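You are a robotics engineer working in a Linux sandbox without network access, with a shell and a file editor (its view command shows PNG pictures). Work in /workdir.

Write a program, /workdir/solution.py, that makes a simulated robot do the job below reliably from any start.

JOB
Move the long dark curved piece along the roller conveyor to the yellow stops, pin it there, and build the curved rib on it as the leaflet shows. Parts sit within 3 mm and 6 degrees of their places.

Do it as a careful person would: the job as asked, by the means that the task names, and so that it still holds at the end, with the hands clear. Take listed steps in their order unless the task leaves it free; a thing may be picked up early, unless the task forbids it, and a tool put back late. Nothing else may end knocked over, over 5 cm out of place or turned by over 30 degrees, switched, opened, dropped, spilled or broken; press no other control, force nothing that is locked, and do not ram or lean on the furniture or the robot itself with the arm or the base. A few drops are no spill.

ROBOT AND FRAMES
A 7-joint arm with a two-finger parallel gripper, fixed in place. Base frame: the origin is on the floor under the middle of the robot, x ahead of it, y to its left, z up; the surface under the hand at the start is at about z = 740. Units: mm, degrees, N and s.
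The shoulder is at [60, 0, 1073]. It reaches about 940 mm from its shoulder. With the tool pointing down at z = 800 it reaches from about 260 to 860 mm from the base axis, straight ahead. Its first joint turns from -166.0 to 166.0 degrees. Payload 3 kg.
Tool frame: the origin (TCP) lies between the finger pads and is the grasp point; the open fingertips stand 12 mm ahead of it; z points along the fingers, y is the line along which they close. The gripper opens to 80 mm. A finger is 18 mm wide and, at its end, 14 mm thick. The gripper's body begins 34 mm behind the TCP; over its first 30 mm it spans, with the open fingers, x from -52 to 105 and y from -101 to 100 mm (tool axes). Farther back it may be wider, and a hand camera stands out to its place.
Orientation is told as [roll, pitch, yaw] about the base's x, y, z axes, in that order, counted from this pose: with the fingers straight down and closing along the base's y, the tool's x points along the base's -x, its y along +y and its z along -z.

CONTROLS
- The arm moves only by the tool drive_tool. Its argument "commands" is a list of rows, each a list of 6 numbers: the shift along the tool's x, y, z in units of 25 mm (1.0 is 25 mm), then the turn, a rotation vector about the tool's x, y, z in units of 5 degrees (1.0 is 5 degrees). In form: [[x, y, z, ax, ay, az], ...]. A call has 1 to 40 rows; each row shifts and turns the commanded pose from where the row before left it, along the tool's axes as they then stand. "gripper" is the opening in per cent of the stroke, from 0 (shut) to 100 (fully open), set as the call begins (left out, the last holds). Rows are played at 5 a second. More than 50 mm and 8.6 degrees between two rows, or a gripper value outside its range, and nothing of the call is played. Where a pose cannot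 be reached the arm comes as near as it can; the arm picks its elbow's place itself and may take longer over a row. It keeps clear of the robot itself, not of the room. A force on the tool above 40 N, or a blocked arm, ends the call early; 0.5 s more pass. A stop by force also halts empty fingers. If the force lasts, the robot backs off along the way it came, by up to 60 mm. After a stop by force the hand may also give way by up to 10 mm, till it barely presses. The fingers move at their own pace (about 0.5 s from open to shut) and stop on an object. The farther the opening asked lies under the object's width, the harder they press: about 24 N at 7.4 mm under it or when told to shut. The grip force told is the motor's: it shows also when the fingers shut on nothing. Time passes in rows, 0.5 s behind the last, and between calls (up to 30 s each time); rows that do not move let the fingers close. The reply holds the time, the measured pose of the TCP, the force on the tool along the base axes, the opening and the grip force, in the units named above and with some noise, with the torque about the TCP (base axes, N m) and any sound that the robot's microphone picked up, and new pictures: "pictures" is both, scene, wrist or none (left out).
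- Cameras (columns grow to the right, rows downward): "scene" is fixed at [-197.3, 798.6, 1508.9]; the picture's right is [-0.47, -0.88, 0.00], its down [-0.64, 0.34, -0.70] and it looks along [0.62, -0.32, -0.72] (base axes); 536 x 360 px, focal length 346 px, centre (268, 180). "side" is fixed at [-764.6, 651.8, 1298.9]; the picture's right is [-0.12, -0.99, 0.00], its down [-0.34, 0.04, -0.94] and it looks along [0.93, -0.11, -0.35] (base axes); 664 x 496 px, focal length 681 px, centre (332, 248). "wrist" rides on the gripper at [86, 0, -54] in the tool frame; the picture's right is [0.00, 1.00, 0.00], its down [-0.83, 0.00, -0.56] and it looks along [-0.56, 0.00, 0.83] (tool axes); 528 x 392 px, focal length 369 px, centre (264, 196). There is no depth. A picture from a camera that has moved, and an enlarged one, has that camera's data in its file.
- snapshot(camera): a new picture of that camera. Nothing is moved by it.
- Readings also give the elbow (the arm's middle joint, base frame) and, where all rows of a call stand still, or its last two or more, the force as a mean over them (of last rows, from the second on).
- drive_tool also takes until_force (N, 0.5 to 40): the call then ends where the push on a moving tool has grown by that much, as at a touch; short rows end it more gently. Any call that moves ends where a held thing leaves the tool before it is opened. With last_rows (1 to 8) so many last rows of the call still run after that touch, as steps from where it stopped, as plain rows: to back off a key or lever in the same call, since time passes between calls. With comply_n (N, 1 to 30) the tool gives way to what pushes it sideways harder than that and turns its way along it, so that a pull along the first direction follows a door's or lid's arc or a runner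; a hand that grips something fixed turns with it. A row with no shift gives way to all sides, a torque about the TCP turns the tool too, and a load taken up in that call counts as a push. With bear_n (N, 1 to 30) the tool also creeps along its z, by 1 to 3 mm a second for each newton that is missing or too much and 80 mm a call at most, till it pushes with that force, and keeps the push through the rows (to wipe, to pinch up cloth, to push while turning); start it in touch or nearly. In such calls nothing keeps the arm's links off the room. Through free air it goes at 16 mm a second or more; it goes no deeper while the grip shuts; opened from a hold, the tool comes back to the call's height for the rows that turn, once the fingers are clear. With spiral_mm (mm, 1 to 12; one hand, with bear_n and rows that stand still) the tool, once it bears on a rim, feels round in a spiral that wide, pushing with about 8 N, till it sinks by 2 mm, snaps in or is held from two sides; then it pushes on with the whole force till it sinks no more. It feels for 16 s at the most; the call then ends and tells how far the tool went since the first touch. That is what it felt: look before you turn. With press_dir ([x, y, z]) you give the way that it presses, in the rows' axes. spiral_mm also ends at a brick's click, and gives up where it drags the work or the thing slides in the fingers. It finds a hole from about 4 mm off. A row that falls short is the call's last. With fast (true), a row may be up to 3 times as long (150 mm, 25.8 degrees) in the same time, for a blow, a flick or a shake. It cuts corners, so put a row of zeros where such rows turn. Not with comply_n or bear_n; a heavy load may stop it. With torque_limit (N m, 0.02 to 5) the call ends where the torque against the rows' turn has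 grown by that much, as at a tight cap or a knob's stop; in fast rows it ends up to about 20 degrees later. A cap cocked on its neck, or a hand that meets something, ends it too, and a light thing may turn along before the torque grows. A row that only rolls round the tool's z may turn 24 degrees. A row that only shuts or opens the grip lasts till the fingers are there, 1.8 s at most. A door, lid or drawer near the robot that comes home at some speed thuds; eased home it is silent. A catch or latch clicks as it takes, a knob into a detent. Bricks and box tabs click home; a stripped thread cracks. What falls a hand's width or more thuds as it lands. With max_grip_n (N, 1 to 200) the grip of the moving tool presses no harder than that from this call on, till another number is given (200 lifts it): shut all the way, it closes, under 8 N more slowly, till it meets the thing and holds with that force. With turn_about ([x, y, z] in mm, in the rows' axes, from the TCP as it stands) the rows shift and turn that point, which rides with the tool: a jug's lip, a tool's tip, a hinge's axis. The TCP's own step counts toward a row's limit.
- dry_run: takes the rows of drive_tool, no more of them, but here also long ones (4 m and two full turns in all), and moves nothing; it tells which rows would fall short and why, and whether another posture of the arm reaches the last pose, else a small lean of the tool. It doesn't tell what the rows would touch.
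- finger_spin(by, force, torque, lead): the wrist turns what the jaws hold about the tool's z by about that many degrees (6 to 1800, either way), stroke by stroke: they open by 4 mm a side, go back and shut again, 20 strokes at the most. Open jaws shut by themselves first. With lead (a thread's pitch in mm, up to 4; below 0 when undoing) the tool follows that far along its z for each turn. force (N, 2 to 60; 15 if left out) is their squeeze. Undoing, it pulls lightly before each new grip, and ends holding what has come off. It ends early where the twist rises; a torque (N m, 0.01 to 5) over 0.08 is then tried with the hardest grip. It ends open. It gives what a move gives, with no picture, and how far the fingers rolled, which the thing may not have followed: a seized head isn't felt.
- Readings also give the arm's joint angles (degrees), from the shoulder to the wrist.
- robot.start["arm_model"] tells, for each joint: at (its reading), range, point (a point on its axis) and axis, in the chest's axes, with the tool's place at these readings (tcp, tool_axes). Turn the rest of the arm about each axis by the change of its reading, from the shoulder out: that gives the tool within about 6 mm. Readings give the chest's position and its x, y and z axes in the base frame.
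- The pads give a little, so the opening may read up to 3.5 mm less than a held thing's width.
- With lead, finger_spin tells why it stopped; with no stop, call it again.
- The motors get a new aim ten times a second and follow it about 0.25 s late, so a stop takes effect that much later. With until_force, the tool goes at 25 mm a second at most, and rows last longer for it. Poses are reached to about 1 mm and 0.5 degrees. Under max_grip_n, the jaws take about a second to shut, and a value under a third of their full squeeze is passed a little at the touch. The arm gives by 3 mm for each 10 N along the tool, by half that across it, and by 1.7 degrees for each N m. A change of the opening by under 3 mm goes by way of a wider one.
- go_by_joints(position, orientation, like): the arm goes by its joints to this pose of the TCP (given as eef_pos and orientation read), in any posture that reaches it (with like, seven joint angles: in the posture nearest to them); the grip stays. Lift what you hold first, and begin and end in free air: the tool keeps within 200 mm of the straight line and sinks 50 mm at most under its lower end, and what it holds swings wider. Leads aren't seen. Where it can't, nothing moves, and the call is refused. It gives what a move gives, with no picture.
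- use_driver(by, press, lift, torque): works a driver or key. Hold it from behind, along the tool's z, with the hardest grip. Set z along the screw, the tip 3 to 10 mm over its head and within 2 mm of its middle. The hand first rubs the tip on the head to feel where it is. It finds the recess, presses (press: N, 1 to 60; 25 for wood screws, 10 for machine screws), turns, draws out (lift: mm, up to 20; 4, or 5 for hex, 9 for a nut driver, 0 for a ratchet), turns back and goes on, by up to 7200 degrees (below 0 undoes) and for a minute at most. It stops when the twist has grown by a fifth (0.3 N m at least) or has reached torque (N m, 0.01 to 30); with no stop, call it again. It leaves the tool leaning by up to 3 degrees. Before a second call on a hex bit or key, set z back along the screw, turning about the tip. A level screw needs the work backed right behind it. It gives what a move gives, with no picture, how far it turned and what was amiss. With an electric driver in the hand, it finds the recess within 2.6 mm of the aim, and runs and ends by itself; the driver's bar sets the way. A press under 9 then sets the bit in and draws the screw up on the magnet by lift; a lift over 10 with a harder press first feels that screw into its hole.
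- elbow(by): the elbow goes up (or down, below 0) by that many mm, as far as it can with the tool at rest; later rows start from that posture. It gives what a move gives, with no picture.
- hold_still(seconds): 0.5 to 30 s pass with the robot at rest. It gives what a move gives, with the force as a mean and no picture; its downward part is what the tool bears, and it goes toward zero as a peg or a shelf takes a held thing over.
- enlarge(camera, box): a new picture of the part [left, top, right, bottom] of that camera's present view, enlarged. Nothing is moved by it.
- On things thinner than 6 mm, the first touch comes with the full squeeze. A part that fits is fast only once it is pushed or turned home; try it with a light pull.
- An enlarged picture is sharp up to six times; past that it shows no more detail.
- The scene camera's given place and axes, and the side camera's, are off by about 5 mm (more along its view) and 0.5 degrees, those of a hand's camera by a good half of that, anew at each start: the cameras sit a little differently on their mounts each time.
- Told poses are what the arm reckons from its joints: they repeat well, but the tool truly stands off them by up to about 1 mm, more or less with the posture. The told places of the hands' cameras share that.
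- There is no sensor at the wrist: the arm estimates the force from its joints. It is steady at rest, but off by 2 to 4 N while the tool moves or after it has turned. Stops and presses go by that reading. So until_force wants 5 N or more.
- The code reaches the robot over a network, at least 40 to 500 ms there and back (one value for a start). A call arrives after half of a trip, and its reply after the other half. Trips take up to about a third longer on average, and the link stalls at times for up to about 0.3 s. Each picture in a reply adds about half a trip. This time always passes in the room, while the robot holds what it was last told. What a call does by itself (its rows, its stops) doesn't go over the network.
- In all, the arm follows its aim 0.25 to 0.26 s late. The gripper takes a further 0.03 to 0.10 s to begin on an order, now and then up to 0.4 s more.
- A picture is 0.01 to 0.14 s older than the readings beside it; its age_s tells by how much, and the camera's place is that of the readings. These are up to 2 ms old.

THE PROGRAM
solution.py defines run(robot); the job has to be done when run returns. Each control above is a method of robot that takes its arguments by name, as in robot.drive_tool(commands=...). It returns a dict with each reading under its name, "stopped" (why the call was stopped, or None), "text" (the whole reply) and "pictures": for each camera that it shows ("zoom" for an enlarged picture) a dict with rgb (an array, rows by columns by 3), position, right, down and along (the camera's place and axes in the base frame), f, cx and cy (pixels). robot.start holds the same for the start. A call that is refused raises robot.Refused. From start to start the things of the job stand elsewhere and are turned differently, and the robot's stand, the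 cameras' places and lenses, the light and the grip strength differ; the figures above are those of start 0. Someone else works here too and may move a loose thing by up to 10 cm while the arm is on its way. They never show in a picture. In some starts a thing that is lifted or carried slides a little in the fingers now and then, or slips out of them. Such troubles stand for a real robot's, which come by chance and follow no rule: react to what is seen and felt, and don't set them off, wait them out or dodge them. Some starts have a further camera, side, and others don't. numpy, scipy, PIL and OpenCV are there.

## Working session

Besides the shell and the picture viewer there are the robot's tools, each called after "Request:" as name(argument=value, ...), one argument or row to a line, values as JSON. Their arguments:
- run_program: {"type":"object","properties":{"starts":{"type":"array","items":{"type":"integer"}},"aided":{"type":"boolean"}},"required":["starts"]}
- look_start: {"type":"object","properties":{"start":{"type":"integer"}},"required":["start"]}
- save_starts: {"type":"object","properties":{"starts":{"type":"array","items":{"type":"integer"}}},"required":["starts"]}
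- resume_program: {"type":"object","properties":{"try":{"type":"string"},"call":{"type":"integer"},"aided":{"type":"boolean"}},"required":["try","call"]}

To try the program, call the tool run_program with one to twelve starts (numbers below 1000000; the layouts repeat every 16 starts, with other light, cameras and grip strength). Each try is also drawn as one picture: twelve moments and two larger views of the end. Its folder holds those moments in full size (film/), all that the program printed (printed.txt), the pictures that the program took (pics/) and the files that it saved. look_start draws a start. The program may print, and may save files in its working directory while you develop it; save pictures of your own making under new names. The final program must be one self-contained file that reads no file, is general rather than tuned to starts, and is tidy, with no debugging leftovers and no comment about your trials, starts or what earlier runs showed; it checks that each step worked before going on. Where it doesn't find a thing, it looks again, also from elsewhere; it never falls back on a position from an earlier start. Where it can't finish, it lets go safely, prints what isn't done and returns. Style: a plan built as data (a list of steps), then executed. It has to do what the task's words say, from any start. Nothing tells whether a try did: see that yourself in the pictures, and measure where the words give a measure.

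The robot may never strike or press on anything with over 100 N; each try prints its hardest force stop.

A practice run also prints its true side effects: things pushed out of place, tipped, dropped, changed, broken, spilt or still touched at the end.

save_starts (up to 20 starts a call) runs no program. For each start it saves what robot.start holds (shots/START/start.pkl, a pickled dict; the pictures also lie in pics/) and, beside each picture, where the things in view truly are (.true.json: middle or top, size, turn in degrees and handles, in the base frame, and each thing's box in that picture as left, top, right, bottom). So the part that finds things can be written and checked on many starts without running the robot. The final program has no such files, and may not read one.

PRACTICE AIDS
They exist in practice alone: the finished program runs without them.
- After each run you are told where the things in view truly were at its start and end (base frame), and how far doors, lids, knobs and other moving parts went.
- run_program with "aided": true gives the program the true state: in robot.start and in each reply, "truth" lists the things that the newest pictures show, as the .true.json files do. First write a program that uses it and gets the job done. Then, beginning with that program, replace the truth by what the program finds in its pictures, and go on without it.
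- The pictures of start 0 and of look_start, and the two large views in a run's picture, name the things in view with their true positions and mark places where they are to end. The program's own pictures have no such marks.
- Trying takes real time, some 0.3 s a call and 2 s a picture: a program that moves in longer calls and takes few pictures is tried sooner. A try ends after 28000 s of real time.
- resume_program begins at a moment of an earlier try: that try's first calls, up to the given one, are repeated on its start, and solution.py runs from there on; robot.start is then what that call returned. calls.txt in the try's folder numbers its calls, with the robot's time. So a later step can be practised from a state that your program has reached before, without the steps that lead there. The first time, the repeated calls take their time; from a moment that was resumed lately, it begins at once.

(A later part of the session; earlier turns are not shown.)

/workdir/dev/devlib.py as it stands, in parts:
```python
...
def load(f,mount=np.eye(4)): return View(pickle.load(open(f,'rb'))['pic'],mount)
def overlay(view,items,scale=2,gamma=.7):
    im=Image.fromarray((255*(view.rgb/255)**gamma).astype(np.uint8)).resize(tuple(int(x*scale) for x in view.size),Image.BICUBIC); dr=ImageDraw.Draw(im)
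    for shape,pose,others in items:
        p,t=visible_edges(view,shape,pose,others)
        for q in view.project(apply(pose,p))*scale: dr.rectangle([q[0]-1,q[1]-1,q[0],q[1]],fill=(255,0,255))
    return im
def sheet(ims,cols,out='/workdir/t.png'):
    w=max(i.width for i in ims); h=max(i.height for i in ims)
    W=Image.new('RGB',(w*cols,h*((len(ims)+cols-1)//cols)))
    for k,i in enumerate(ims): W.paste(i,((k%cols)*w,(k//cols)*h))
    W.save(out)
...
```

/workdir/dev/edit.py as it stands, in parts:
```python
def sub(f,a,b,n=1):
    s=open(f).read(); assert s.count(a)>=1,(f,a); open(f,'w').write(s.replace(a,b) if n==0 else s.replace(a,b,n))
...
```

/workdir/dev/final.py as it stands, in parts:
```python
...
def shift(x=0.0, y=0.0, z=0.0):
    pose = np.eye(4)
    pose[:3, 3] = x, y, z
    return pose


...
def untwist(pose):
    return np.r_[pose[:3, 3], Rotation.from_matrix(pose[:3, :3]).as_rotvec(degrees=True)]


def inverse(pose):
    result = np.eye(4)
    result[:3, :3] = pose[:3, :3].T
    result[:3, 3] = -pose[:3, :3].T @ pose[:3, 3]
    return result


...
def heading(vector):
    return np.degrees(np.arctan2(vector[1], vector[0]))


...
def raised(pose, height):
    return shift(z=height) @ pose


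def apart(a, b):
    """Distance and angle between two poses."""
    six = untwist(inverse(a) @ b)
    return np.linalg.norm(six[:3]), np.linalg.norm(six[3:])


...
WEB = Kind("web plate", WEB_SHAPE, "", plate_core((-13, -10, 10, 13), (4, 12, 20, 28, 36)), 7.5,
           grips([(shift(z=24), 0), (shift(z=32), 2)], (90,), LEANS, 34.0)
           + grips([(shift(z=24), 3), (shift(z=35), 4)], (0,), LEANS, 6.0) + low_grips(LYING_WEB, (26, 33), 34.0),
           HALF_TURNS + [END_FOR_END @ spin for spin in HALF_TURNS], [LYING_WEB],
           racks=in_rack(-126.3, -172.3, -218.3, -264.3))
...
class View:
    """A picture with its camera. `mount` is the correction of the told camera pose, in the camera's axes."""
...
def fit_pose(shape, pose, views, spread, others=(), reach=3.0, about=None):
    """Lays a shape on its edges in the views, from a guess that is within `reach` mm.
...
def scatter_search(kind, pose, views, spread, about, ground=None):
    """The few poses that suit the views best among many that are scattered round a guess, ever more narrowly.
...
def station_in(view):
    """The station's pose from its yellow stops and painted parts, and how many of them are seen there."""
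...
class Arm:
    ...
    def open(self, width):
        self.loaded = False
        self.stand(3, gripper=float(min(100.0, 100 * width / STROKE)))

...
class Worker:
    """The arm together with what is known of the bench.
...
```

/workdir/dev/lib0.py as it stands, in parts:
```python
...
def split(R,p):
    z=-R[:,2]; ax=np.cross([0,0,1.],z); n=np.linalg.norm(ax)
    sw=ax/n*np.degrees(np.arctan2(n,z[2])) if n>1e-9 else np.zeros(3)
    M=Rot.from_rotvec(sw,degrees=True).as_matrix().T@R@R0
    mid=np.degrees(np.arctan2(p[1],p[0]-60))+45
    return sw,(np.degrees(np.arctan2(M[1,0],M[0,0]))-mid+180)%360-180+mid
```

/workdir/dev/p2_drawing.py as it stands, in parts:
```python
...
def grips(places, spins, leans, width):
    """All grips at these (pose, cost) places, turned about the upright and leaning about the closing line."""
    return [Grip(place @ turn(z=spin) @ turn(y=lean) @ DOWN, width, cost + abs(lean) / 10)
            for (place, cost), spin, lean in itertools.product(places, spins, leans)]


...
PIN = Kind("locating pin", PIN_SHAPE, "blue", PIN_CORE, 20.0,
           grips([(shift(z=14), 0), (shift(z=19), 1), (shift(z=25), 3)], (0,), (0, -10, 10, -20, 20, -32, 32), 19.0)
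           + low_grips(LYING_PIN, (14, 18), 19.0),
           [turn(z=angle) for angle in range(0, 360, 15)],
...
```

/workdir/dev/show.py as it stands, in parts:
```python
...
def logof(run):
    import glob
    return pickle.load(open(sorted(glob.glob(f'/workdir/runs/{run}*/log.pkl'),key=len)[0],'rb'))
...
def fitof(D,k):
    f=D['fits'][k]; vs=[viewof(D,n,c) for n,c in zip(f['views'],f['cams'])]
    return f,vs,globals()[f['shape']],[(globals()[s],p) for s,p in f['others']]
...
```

```bash
cd /workdir/runs/032_start25; sed -n '/== web 2 (call 262/,/== web 2 (call 284/p' printed.txt | cut -c1-250 | head -70; cat /workdir/dev/show.py /workdir/dev/off.py
```

```text
== web 2 (call 262, cpu 56)
   GRASP web plate at [-172.3 -159.5  -37.3   -0.     0.    90. ] grip [  0.   0.  24.   0. -12.   0.] w 6.0 cost 4.2 play 14.0 feel False
  c184 t493 [95.88 17.85 81.35] lean 17.9 yaw 9.1 st 685 w 19.8 f [ 0.8  1.3 -0.9]  
  c185 t496 [-172.37 -159.84   35.95] lean 12.1 yaw 3.1 st 473 w 19.8 f [0.4 1.  0.1]  
  c186 t498 [-172.16 -159.77   35.65] lean 12.0 yaw 3.1 st 474 w 19.8 f [0.6 1.1 0.2]  
   fit#114 WEB_SHAPE v[63] sup 0.84 at [-171.81 -159.31  -37.2    -0.     -0.     89.8 ] moved [ 0.49 -0.21  0.1  -0.    0.   -0.2 ]
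  c187 t499 [-171.81 -159.98   26.25] lean 12.0 yaw 2.6 st 475 w 19.8 f [-0.3  1.   0.8]  
  c188 t504 [-171.6  -159.34  -12.85] lean 12.0 yaw 2.6 st 483 w 19.8 f [ 1.5 -0.4  0.6]  
  c189 t506 [-171.67 -159.41  -12.85] lean 12.0 yaw 2.6 st 483 w 5.7 f [ 1.5 -0.6  0.5]  
  c190 t507 [-171.38 -159.13    2.05] lean 12.0 yaw 2.7 st 480 w 5.7 f [ 1.   0.  -0.5]  
  c191 t511 [32.31 25.24 74.45] lean 12.0 yaw 12.9 st 689 w 5.1 f [ 0.4  1.5 -1.2]  
  c192 t512 [32.31 25.38 74.95] lean 12.0 yaw 12.9 st 689 w 5.1 f [ 0.9  1.5 -1.4]  
   fit#115 WEB_SHAPE v[64] sup 0.59 at [31.98 25.65 50.06 -0.29 -0.33 86.11] moved [-0.    0.48  0.    0.25  0.    0.04]
   fit#116 WEB_SHAPE v[64] sup 0.64 at [31.8  24.24 55.01 -2.42  2.13 85.99] moved [ 0.56  0.25  0.35  0.09  0.02 -0.15]
   fit#117 WEB_SHAPE v[64] sup 0.74 at [31.67 26.12 53.15  7.51 -7.63 85.58] moved [ 0.16  0.34  0.2   0.04 -0.21 -0.3 ]
   fit#118 LONG_SHAPE v[64] sup 0.87 at [ 0.58 26.93 -0.11 -0.   -0.   -0.  ] moved [ 0.23 -0.01 -0.48  0.    0.   -0.02]
!! trouble: the web plate cannot be seated as it is held
web 2: the web plate cannot be seated as it is held
  c193 t516 [ 32.52  25.6  105.25] lean 12.0 yaw 12.9 st 689 w 5.1 f [ 0.3  0.4 -1.6]  
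  c194 t524 [  34.34 -222.17   15.85] lean 25.3 yaw 21.8 st 540 w 5.1 f [ 0.2 -0.2 -1.6]  
  c195 t528 [  33.71 -222.53   -7.85] SLIPPED stopped in row 13: t
clearing the hand: the part has slipped out of the hand
  c196 t529 [  33.71 -222.81   21.75] lean 25.3 yaw 21.8 st 539 w 0.0 f [ 0.   0.3 -0.2]  
== web 2 (call 284, cpu 63)
"""show.py run cols scale fit#... : overlays of logged fits (prefix v for plain views)"""
import sys
from devlib import *
FIXED=FURNITURE+FIT_UP_PLATE
def logof(run):
    import glob
    return pickle.load(open(sorted(glob.glob(f'/workdir/runs/{run}*/log.pkl'),key=len)[0],'rb'))
def viewof(D,n,cam=None):
    pic,a=D['views'][n]; v=View(pic,*a)
    if cam is not None: v.pose=cam
    return v
def fitof(D,k):
    f=D['fits'][k]; vs=[viewof(D,n,c) for n,c in zip(f['views'],f['cams'])]
    return f,vs,globals()[f['shape']],[(globals()[s],p) for s,p in f['others']]
if __name__=='__main__':
    D=logof(sys.argv[1]); sc=float(sys.argv[3]); ims=[]
    for a in sys.argv[4:]:
        if a[0]=='v': ims.append(overlay(viewof(D,int(a[1:])),[],sc,.85)); continue
        f,vs,shape,oth=fitof(D,int(a))
        for v in vs: ims.append(overlay(v,[(shape,f['pose'],oth+v.fingers)],sc,.85))
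    sheet(ims,int(sys.argv[2]))
"""offline Worker from a logged state"""
from show import *
import glob
for _f in ('p4_arm.py','p5_job.py'): exec(open('/workdir/dev/'+_f).read())
np.set_printoptions(precision=1,suppress=True,linewidth=200)
KN={k.name:k for k in KINDS}
class FakeArm:
    width=80.0
    def reaches(self,*t): return True
def worker(D,st):
    w=Worker.__new__(Worker); w.arm=FakeArm(); w.arm.mount=st['mount']; w.station=st['station']; w.held=w.in_hand=None
    w.parts=[Part(KN[k],p) for k,p in st['parts']]; w.missing=[Part(KN[k],p) for k,p in st['missing']]
    for p,pl in zip(w.parts+w.missing,st.get('places',[])): p.places=list(pl)
    w.overview=[viewof(D,n) for n in st.get('overview',[])]
    w.done={k:None if i is None else w.parts[i] for k,i in st['done'].items()}
    return w
```

```bash
cd /workdir/dev; python3 show.py 032_start25 2 1.6 v64 115 116 117; cp /workdir/t.png /workdir/t1.png; python3 show.py 032_start25 2 1.6 63 74
```

```text
(no output)
```

View /workdir/t1.png

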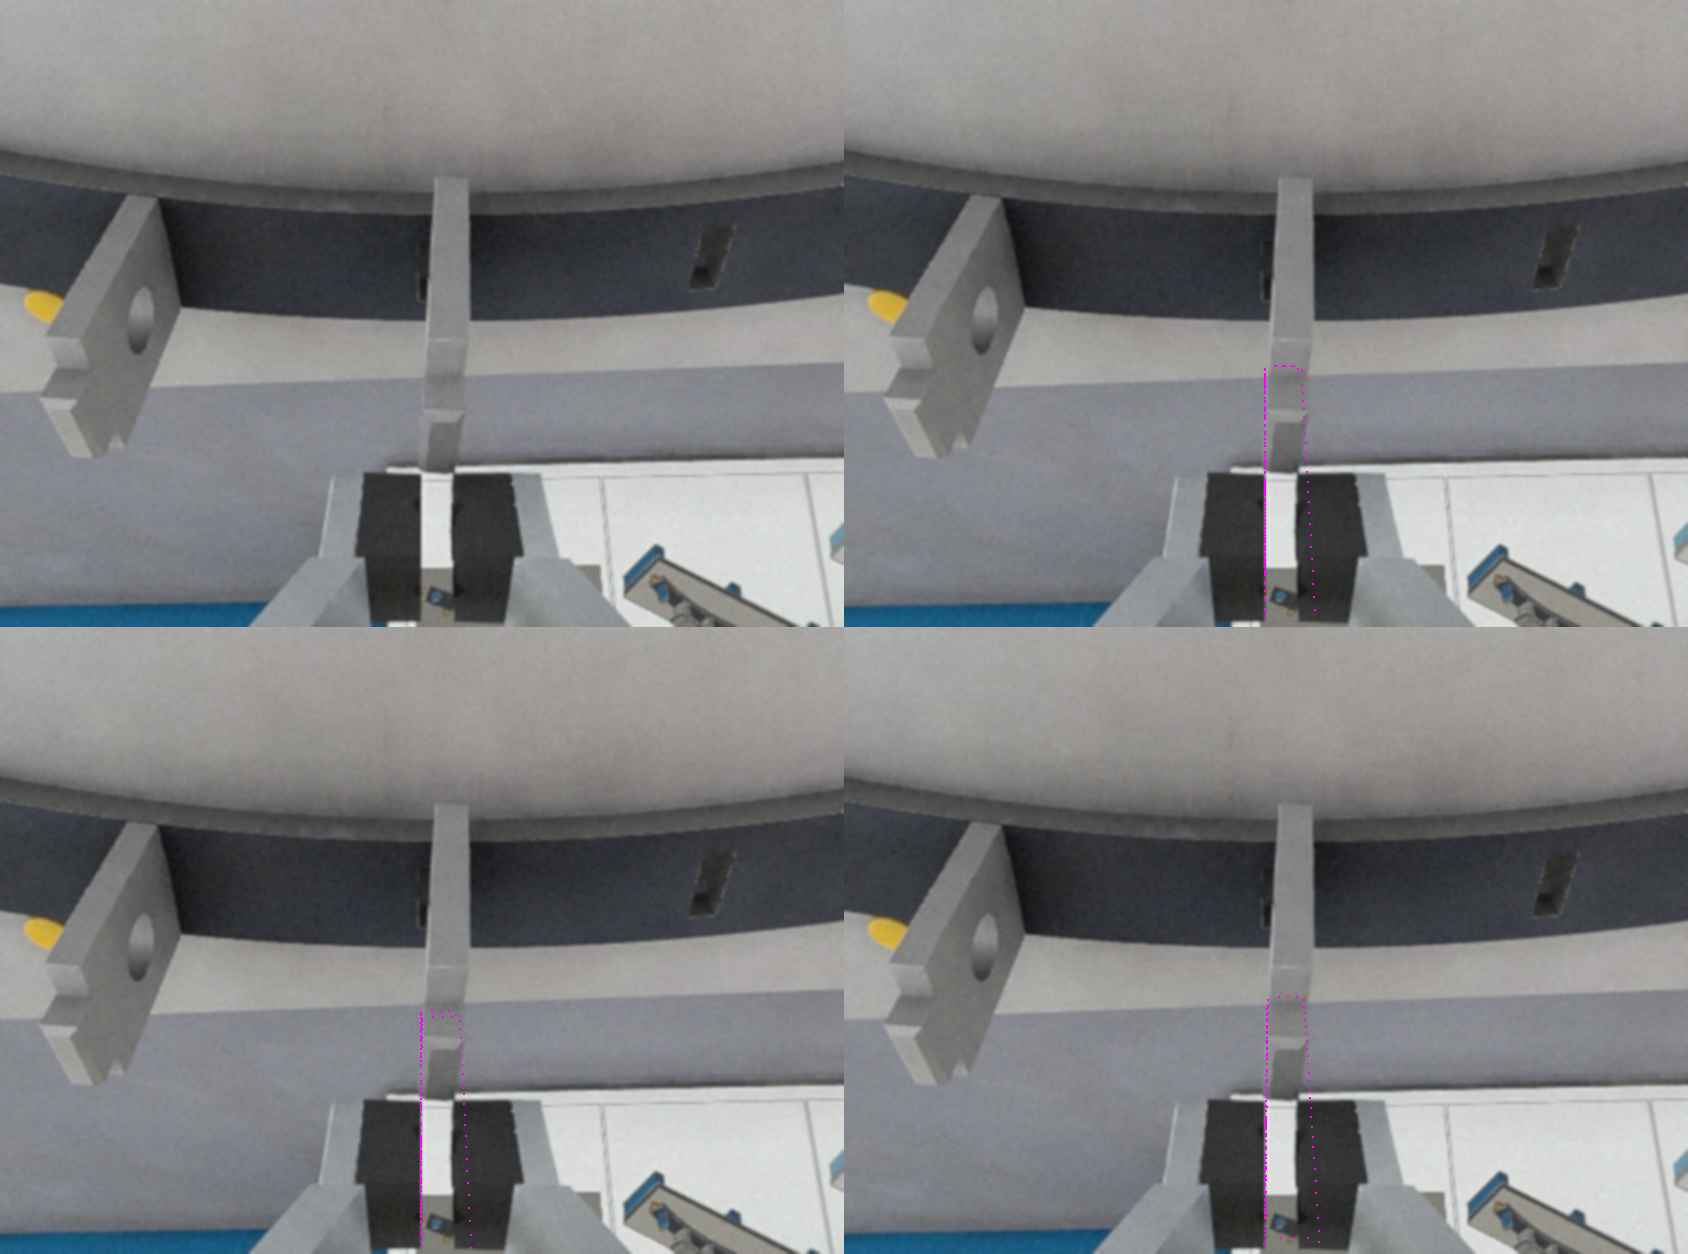

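View /workdir/t.png

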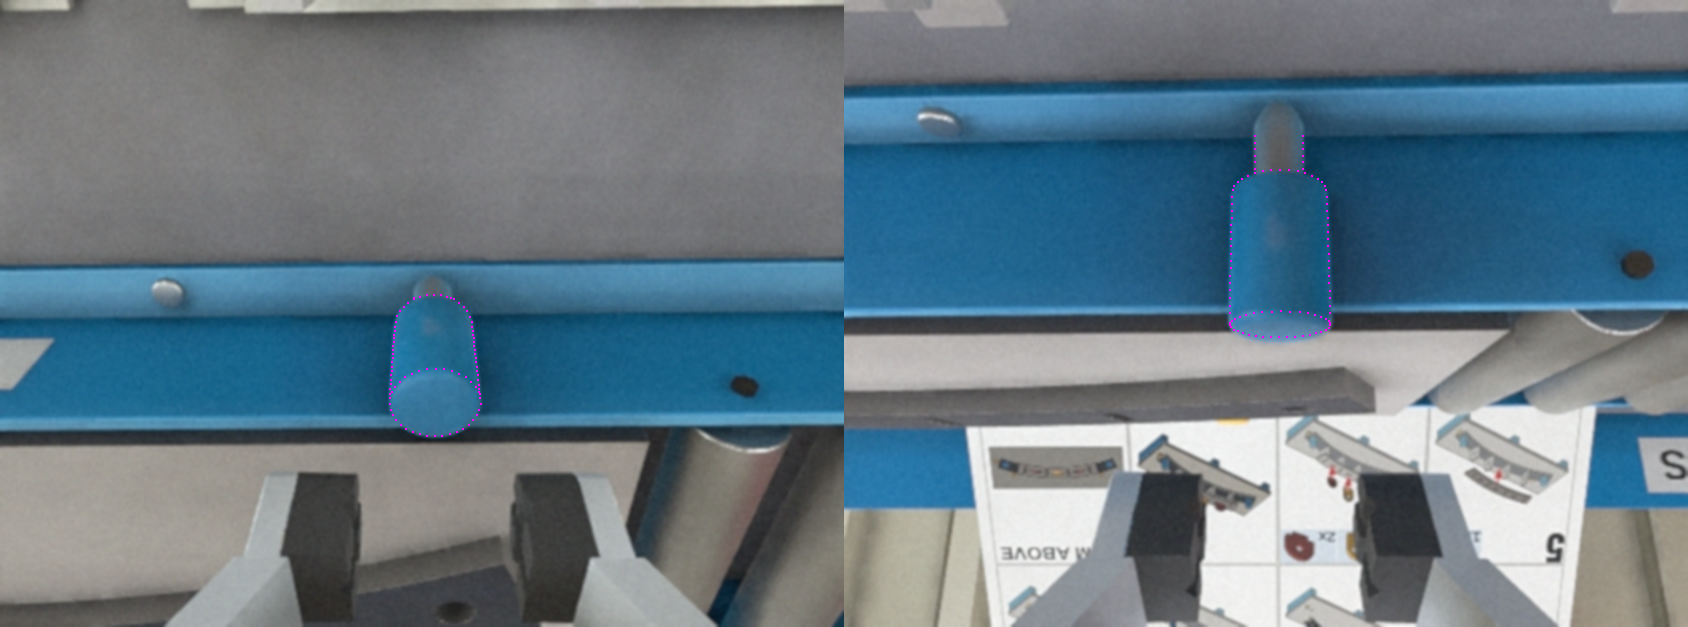

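```bash
cd /workdir/dev; cat > a13.py <<'E'
from off import *
import time
D=logof('032_start25')
f,vs,shape,oth=fitof(D,115); view=vs[0]
st=D['states'][-1][1]['station']
g0=f['guess']
ims=[]
for spread,drop in (((4,0.3,9,8,15,0.5),8),((4,0.3,9,8,15,0.5),26),((4,0.3,14,8,15,0.5),14),((4,0.3,9,0.5,1,0.5),26)):
    t=time.time()
    gs=scatter_search(WEB,raised(g0,-drop),[view],spread,view.tool)
    for g in gs[:2]:
        pose,sup=fit_pose(shape,g,[view],np.clip(spread,.5,2),oth,3.0,view.tool)
        print(spread,drop,sup,untwist(inverse(view.tool)@pose@inverse(g0)@view.tool),(inverse(st)@pose)[:3,3],time.time()-t)
        ims.append(overlay(view,[(shape,pose,oth+view.fingers)],1.0,.85))
sheet(ims,4)
E
python3 a13.py
```

```text
(4, 0.3, 9, 8, 15, 0.5) 8 0.7412587412587412 [ 3.   0.6 -3.4 -0.3 -9.7  0.5] [31.7 26.1 53.2] 0.916123628616333
(4, 0.3, 9, 8, 15, 0.5) 8 0.6987179487179487 [ -1.8   0.6   2.6  -0.1 -14.7   0.2] [32.2 34.2 48.7] 0.9433164596557617
(4, 0.3, 9, 8, 15, 0.5) 26 0.5043478260869565 [22.4  1.1 16.  -1.8 27.9  1. ] [28.5 -4.2 32.5] 0.7016744613647461
(4, 0.3, 9, 8, 15, 0.5) 26 0.6256983240223464 [13.4  0.4  7.6 -5.5 19.9 -0.7] [28.6  6.  41.3] 0.7288124561309814
(4, 0.3, 14, 8, 15, 0.5) 14 0.5531914893617021 [ 6.3  0.6 -2.6 -0.9  7.9  1.1] [30.6 15.7 51.5] 0.6462152004241943
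(4, 0.3, 14, 8, 15, 0.5) 14 0.7588652482269503 [  3.1   0.6  -4.1  -0.1 -11.    0.1] [31.7 26.5 53.9] 0.6715762615203857
(4, 0.3, 9, 0.5, 1, 0.5) 26 0.5774647887323944 [ 8.7  0.6 -4.1 -0.8  1.1  1.1] [30.7 15.9 52.2] 0.6968708038330078
(4, 0.3, 9, 0.5, 1, 0.5) 26 0.6616541353383458 [-2.3  0.5 -3.5  0.2  1.4 -0. ] [32.  26.6 53.9] 0.7214772701263428
```

View /workdir/t.png

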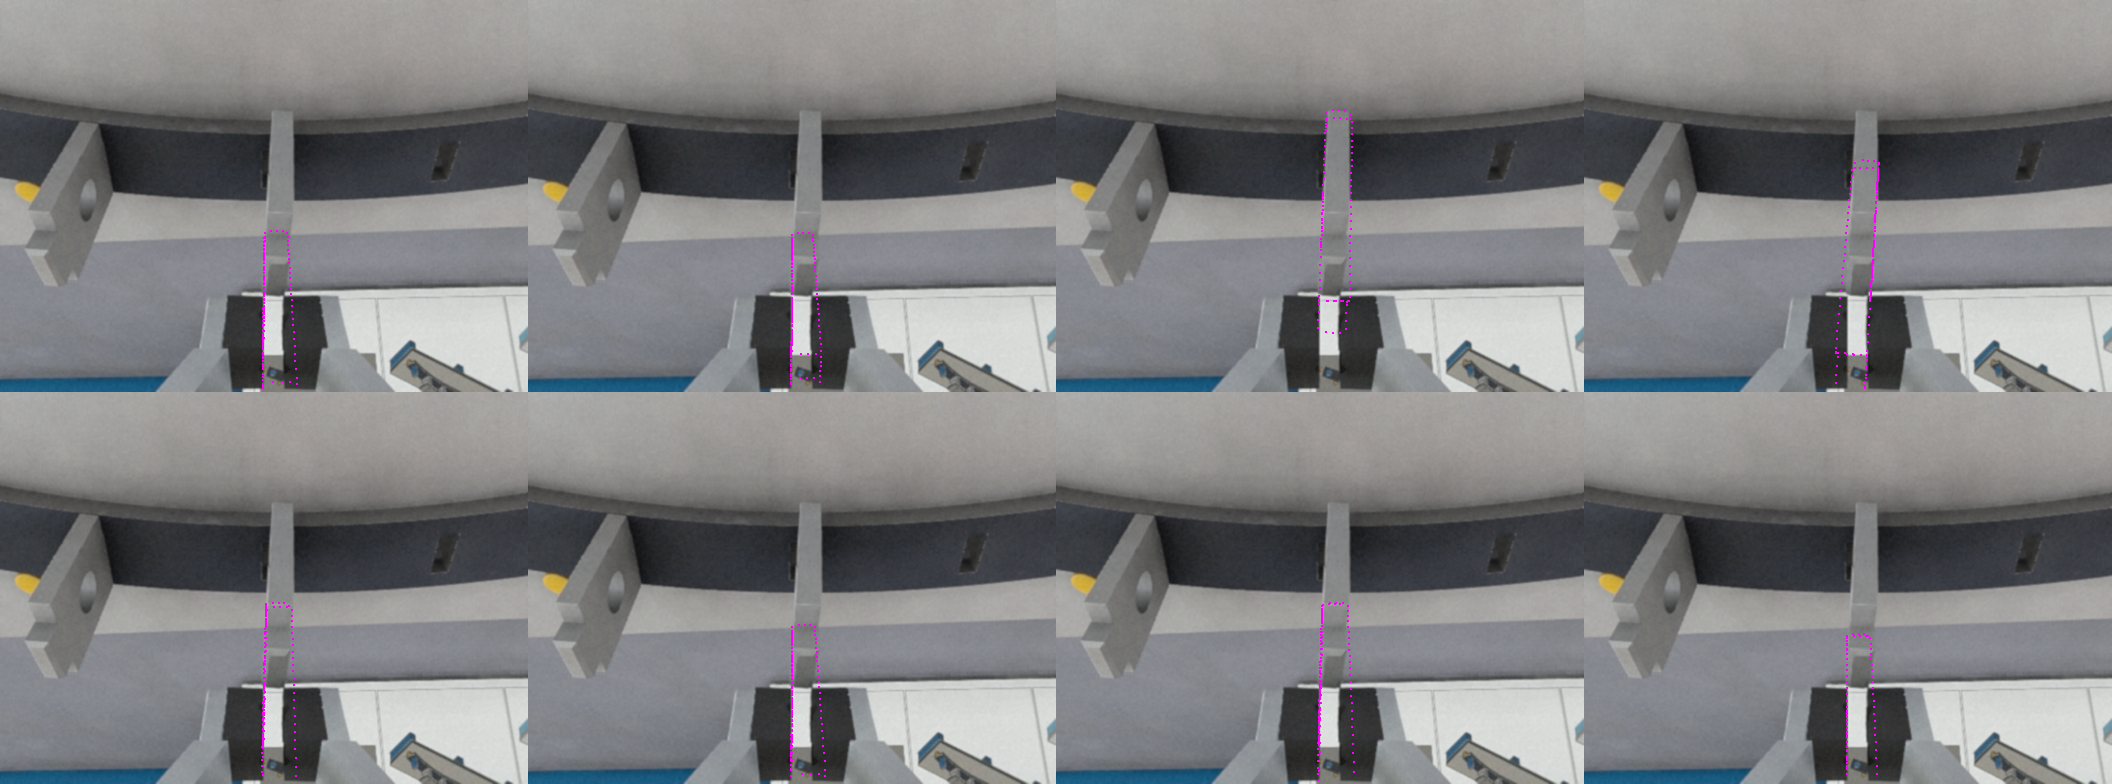

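```bash
cd /workdir; for d in shots/*; do echo -n "$(basename $d):$(ls $d/pics | grep -c 'side.png') "; done; echo; for d in runs/03[0-2]_* runs/02[0-9]_*; do echo -n "$(basename $d):$(ls $d/pics 2>/dev/null| grep -c 'side.png') "; done; echo; cat dev/edit.py dev/build.sh; cat dev/x_drop.py
```

```text
0:1 1:1 10:1 11:1 12:1 13:1 14:1 15:1 2:1 3:1 4:1 5:1 6:1 7:1 8:1 9:1 900:1 901:1 902:1 903:1 904:1 905:1 906:1 907:1 908:1 909:1 910:1 911:1 912:1 913:1 914:1 915:1 916:1 917:1 918:1 919:1 
030_start7:0 031_start7:0 032_start16:1 032_start21:1 032_start22:1 032_start25:1 032_start26:1 032_start28:1 032_start29:1 032_start30:1 020_start10:0 021_start10:0 022_start1:1 022_start11:1 022_start2:1 022_start3:1 022_start4:1 022_start7:1 022_start8:1 022_start9:1 023_start1:1 024_start2:1 024_start9:1 025_start0:1 025_start11:1 025_start13:1 025_start3:1 025_start7:1 025_start8:1 026_start4:1 026_start9:1 028_start7:1 028_start9:1 029_start7:0 
def sub(f,a,b,n=1):
    s=open(f).read(); assert s.count(a)>=1,(f,a); open(f,'w').write(s.replace(a,b) if n==0 else s.replace(a,b,n))
def cut(f,a,b,new=''):
    s=open(f).read(); i=s.index(a); j=s.index(b,i) if b else len(s); open(f,'w').write(s[:i]+new+s[j:])
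#!/bin/bash
cd /workdir/dev
cat p1_geometry.py p2_drawing.py p3_vision.py p4_arm.py p5_job.py > final.py
if [ "$1" = final ]; then cp final.py ../solution.py; else cat final.py tail.py $@ > ../solution.py; fi
python3 -c "import sys; sys.path.insert(0,'/workdir'); import solution" && wc -l final.py

# development only: let go of the part somewhere on its way
import os as _os
_DROP = dict(p=0.5, seen=set(), rng=np.random.default_rng(int.from_bytes(_os.urandom(4), "little")))
_travel = Worker.travel
def _tr(self, target):
    rng = _DROP["rng"]
    if not self.held or id(self.held) in _DROP["seen"]:
        return _travel(self, target)
    _DROP["seen"].add(id(self.held))
    if rng.random() > _DROP["p"]:
        return _travel(self, target)
    arm, got = self.arm, []
    arm.go = lambda *t, **k: got.append(t)
    try: _travel(self, target)
    finally: del arm.go
    poses = arm.route(got[0], 10.0)
    k = int(rng.integers(1, len(poses))) if rng.random() < _DROP.get("far", 0.4) else int(rng.integers(1, min(12, len(poses))))
    arm.go(*poses[2:k:3], poses[k] @ twist(rng.normal(size=6) * [1.5, 1.5, 0, 2, 3, 2]), step=30.0)
    print("   FORCED DROP", self.held.kind.name, _rel(arm.pose)[:3])
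    _D.setdefault("drops", []).append((self.held.kind.name, _rel(arm.pose)[:3].round().tolist(), len(_D["calls"])))
    arm.stand(2, gripper=min(100.0, (arm.width + 14) / 0.8))
    arm.stand(3, gripper=0.0)
    arm.stand(3, gripper=0.0)
    print("   (still held)")
    return _travel(self, target)
Worker.travel = _tr
def _run(robot):
    worker, tries, skipped = Worker(robot), collections.Counter(), set()
    while left := [step for step in PLAN if step.name not in worker.done and step.name not in skipped and (not step.host or step.host in worker.done)]:
        step = left[0]
        tries[step.name] += 1
        if tries[step.name] > _DROP.get("most", 5):
            print("SKIP", step.name); skipped.add(step.name); worker.missing = []
            if step.kind is not None:
                odd = [p for p in worker.parts if p.kind is step.kind and p not in worker.done.values() and not p.sits_at(p.places[0])]
                for k, p in enumerate(odd): worker.done[f"dummy {step.name} {k}"] = p
            continue
        try:
            placed = step.action(worker, step)
            worker.done[step.name] = placed
        except (Trouble, robot.Refused) as trouble:
            print(f"{step.name}: {trouble}")
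            if "nowhere" in str(trouble): tries[step.name] += 5
            worker.recover()
```

```bash
cd /workdir/dev; python3 - <<'E'
from edit import *
sub('p2_drawing.py','''           grips([(shift(z=14), 0), (shift(z=19), 1), (shift(z=25), 3)], (0,), (0, -10, 10, -20, 20, -32, 32), 19.0)
           + low_grips''','''           grips([(shift(z=14), 0), (shift(z=19), 1), (shift(z=25), 3), (shift(4, 0, 14), 2), (shift(-4, 0, 14), 2)],
                 (0,), (0, -10, 10, -20, 20, -32, 32), 19.0) + low_grips''')
E
./build.sh >/dev/null; cat > a14.py <<'E'
from off import *
import pickle
for d in sorted(glob.glob('/workdir/shots/*'),key=lambda d:int(d.split('/')[-1])):
    S=pickle.load(open(d+'/start.pkl','rb'))
    out={k:station_in(View(p)) for k,p in S['pictures'].items()}
    ref=max(out.values(),key=lambda p:p[1])[0]
    print(d.split('/')[-1], 'F',ref[:2,3].round(), 'head',round(heading(ref[:3,0])), 'bearing',round(heading(ref[:3,3])),'r',round(np.linalg.norm(ref[:2,3])), {k:(round(s,1), None if p is None else np.round(apart(p,ref)).tolist()) for k,(p,s) in out.items()}, np.round(S['eef_pos']))
E
python3 a14.py
```

```text
0 F [629. 426.] head -45 bearing 34 r 760 {'scene': (np.float64(3.8), [14.0, 0.0]), 'wrist': (np.float64(6.0), [0.0, 0.0]), 'side': (np.float64(5.9), [9.0, 0.0])} [ 413.  255. 1079.]
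1 F [702. 284.] head -45 bearing 22 r 758 {'scene': (np.float64(4.9), [10.0, 0.0]), 'wrist': (np.float64(6.0), [0.0, 0.0]), 'side': (np.float64(5.8), [3.0, 0.0])} [ 371.  142. 1090.]
2 F [588. 400.] head -45 bearing 34 r 711 {'scene': (np.float64(6.0), [0.0, 0.0]), 'wrist': (np.float64(5.9), [15.0, 1.0]), 'side': (np.float64(5.8), [21.0, 1.0])} [ 365.  424. 1039.]
3 F [594. 396.] head -45 bearing 34 r 714 {'scene': (np.float64(5.9), [13.0, 0.0]), 'wrist': (np.float64(2.0), [9.0, 0.0]), 'side': (np.float64(5.9), [0.0, 0.0])} [ 441.   24. 1002.]
4 F [602. 393.] head -45 bearing 33 r 719 {'scene': (np.float64(5.9), [0.0, 0.0]), 'wrist': (np.float64(3.9), [5.0, 1.0]), 'side': (np.float64(5.6), [11.0, 0.0])} [ 113.  400. 1030.]
5 F [662. 318.] head -45 bearing 26 r 735 {'scene': (np.float64(3.7), [9.0, 1.0]), 'wrist': (np.float64(6.0), [0.0, 0.0]), 'side': (np.float64(5.9), [8.0, 0.0])} [ 407.  264. 1039.]
6 F [638. 351.] head -45 bearing 29 r 728 {'scene': (np.float64(3.9), [8.0, 1.0]), 'wrist': (np.float64(5.9), [14.0, 0.0]), 'side': (np.float64(6.0), [0.0, 0.0])} [ 378.  339. 1062.]
7 F [556. 430.] head -45 bearing 38 r 703 {'scene': (np.float64(6.0), [0.0, 0.0]), 'wrist': (np.float64(6.0), [9.0, 0.0]), 'side': (np.float64(5.8), [11.0, 1.0])} [ 348.  438. 1054.]
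8 F [627. 505.] head -45 bearing 39 r 805 {'scene': (np.float64(5.0), [16.0, 0.0]), 'wrist': (np.float64(4.0), [9.0, 0.0]), 'side': (np.float64(5.7), [0.0, 0.0])} [ 187.  424. 1024.]
9 F [731. 387.] head -45 bearing 28 r 827 {'scene': (np.float64(6.0), [0.0, 0.0]), 'wrist': (np.float64(6.0), [7.0, 0.0]), 'side': (np.float64(5.7), [18.0, 0.0])} [ 385.  302. 1107.]
10 F [670. 453.] head -45 bearing 34 r 809 {'scene': (np.float64(2.8), [10.0, 1.0]), 'wrist': (np.float64(4.0), [10.0, 0.0]), 'side': (np.float64(5.9), [0.0, 0.0])} [ 131.  408. 1082.]
11 F [598. 392.] head -45 bearing 33 r 715 {'scene': (np.float64(2.0), [10.0, 1.0]), 'wrist': (np.float64(6.0), [0.0, 0.0]), 'side': (np.float64(5.9), [8.0, 1.0])} [ 373.  310. 1042.]
12 F [676. 394.] head -45 bearing 30 r 783 {'scene': (np.float64(6.0), [0.0, 0.0]), 'wrist': (0.0, None), 'side': (np.float64(5.5), [17.0, 1.0])} [ 515.  -55. 1052.]
13 F [710. 359.] head -45 bearing 27 r 796 {'scene': (np.float64(6.0), [0.0, 0.0]), 'wrist': (np.float64(2.0), [32.0, 8.0]), 'side': (np.float64(5.9), [12.0, 0.0])} [ 126.  490. 1036.]
14 F [638. 340.] head -45 bearing 28 r 723 {'scene': (np.float64(6.0), [0.0, 0.0]), 'wrist': (np.float64(4.7), [12.0, 0.0]), 'side': (np.float64(5.9), [20.0, 0.0])} [ 233.  502. 1085.]
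15 F [596. 392.] head -45 bearing 33 r 714 {'scene': (np.float64(4.0), [20.0, 0.0]), 'wrist': (np.float64(5.0), [0.0, 0.0]), 'side': (np.float64(4.5), [37.0, 1.0])} [ 490.  178. 1015.]
900 F [600. 394.] head -46 bearing 33 r 717 {'scene': (np.float64(3.0), [2.0, 1.0]), 'wrist': (np.float64(5.0), [8.0, 1.0]), 'side': (np.float64(5.4), [0.0, 0.0])} [ 386.  168. 1047.]
901 F [676. 328.] head -45 bearing 26 r 751 {'scene': (np.float64(6.0), [0.0, 0.0]), 'wrist': (np.float64(3.9), [8.0, 0.0]), 'side': (np.float64(5.8), [20.0, 1.0])} [ 162.  408. 1101.]
902 F [630. 368.] head -45 bearing 30 r 729 {'scene': (np.float64(4.0), [17.0, 1.0]), 'wrist': (np.float64(4.0), [13.0, 1.0]), 'side': (np.float64(5.9), [0.0, 0.0])} [  49.  396. 1054.]
903 F [567. 429.] head -45 bearing 37 r 711 {'scene': (np.float64(6.0), [0.0, 0.0]), 'wrist': (np.float64(3.9), [15.0, 0.0]), 'side': (np.float64(5.9), [6.0, 0.0])} [   2.  504. 1092.]
904 F [619. 500.] head -45 bearing 39 r 796 {'scene': (np.float64(3.8), [4.0, 0.0]), 'wrist': (np.float64(2.2), [12.0, 1.0]), 'side': (np.float64(5.8), [0.0, 0.0])} [ 410.  117. 1034.]
905 F [734. 391.] head -45 bearing 28 r 832 {'scene': (np.float64(5.9), [0.0, 0.0]), 'wrist': (np.float64(2.7), [22.0, 10.0]), 'side': (np.float64(5.9), [2.0, 1.0])} [ 155.  453. 1024.]
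906 F [659. 470.] head -45 bearing 35 r 809 {'scene': (np.float64(4.0), [14.0, 1.0]), 'wrist': (np.float64(4.0), [11.0, 0.0]), 'side': (np.float64(5.8), [0.0, 0.0])} [ 435.  176. 1001.]
907 F [608. 392.] head -45 bearing 33 r 723 {'scene': (np.float64(3.9), [4.0, 1.0]), 'wrist': (np.float64(5.0), [9.0, 0.0]), 'side': (np.float64(5.8), [0.0, 0.0])} [ 422.  239. 1007.]
908 F [677. 392.] head -45 bearing 30 r 782 {'scene': (np.float64(6.0), [0.0, 0.0]), 'wrist': (np.float64(2.6), [14.0, 3.0]), 'side': (np.float64(6.0), [11.0, 0.0])} [ 118.  516. 1107.]
909 F [700. 357.] head -45 bearing 27 r 786 {'scene': (np.float64(4.0), [4.0, 0.0]), 'wrist': (np.float64(4.9), [6.0, 0.0]), 'side': (np.float64(5.9), [0.0, 0.0])} [ 419.  115. 1009.]
910 F [626. 356.] head -44 bearing 30 r 720 {'scene': (np.float64(6.0), [0.0, 0.0]), 'wrist': (np.float64(6.0), [10.0, 1.0]), 'side': (np.float64(5.7), [5.0, 0.0])} [ 334.  359. 1083.]
911 F [595. 391.] head -45 bearing 33 r 712 {'scene': (np.float64(3.8), [11.0, 1.0]), 'wrist': (np.float64(6.0), [0.0, 0.0]), 'side': (np.float64(5.9), [13.0, 0.0])} [ 411.  252. 1047.]
912 F [626. 431.] head -45 bearing 35 r 760 {'scene': (np.float64(4.0), [1.0, 0.0]), 'wrist': (0.0, None), 'side': (np.float64(5.9), [0.0, 0.0])} [ 463.   43. 1000.]
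913 F [708. 280.] head -45 bearing 22 r 762 {'scene': (np.float64(3.7), [27.0, 1.0]), 'wrist': (np.float64(3.0), [10.0, 0.0]), 'side': (np.float64(5.7), [0.0, 0.0])} [ 368.  -94. 1077.]
914 F [599. 390.] head -44 bearing 33 r 715 {'scene': (np.float64(3.0), [306.0, 180.0]), 'wrist': (np.float64(6.0), [0.0, 0.0]), 'side': (np.float64(5.9), [14.0, 0.0])} [ 460.  274. 1046.]
915 F [596. 390.] head -45 bearing 33 r 712 {'scene': (np.float64(6.0), [0.0, 0.0]), 'wrist': (np.float64(5.9), [7.0, 0.0]), 'side': (np.float64(5.9), [25.0, 1.0])} [ 271.  462. 1091.]
916 F [590. 384.] head -44 bearing 33 r 703 {'scene': (np.float64(6.0), [0.0, 0.0]), 'wrist': (np.float64(4.0), [13.0, 0.0]), 'side': (np.float64(5.3), [6.0, 1.0])} [ 114.  360. 1032.]
917 F [666. 319.] head -44 bearing 26 r 739 {'scene': (np.float64(4.9), [12.0, 1.0]), 'wrist': (np.float64(5.8), [9.0, 0.0]), 'side': (np.float64(6.0), [0.0, 0.0])} [ 383.  335. 1019.]
918 F [633. 359.] head -45 bearing 30 r 727 {'scene': (np.float64(4.0), [27.0, 0.0]), 'wrist': (np.float64(6.0), [0.0, 0.0]), 'side': (np.float64(5.5), [6.0, 0.0])} [ 387.  294. 1103.]
919 F [562. 429.] head -45 bearing 37 r 707 {'scene': (np.float64(6.0), [0.0, 0.0]), 'wrist': (np.float64(6.0), [4.0, 0.0]), 'side': (np.float64(5.9), [18.0, 0.0])} [ 280.  475. 1066.]
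```

```bash
cd /workdir/dev; cat > x_noside.py <<'E'

# development only: the start's pictures tell nothing
_wi2 = Worker.__init__
def _wi3(self, robot):
    _wi2(self, robot)
    self.first_views = self.first_views[:1]
    self.first_views[0].rgb = self.first_views[0].rgb * 0 + 100
Worker.__init__ = _wi3
E
./build.sh x_noside.py
```

```text
1605 final.py
```

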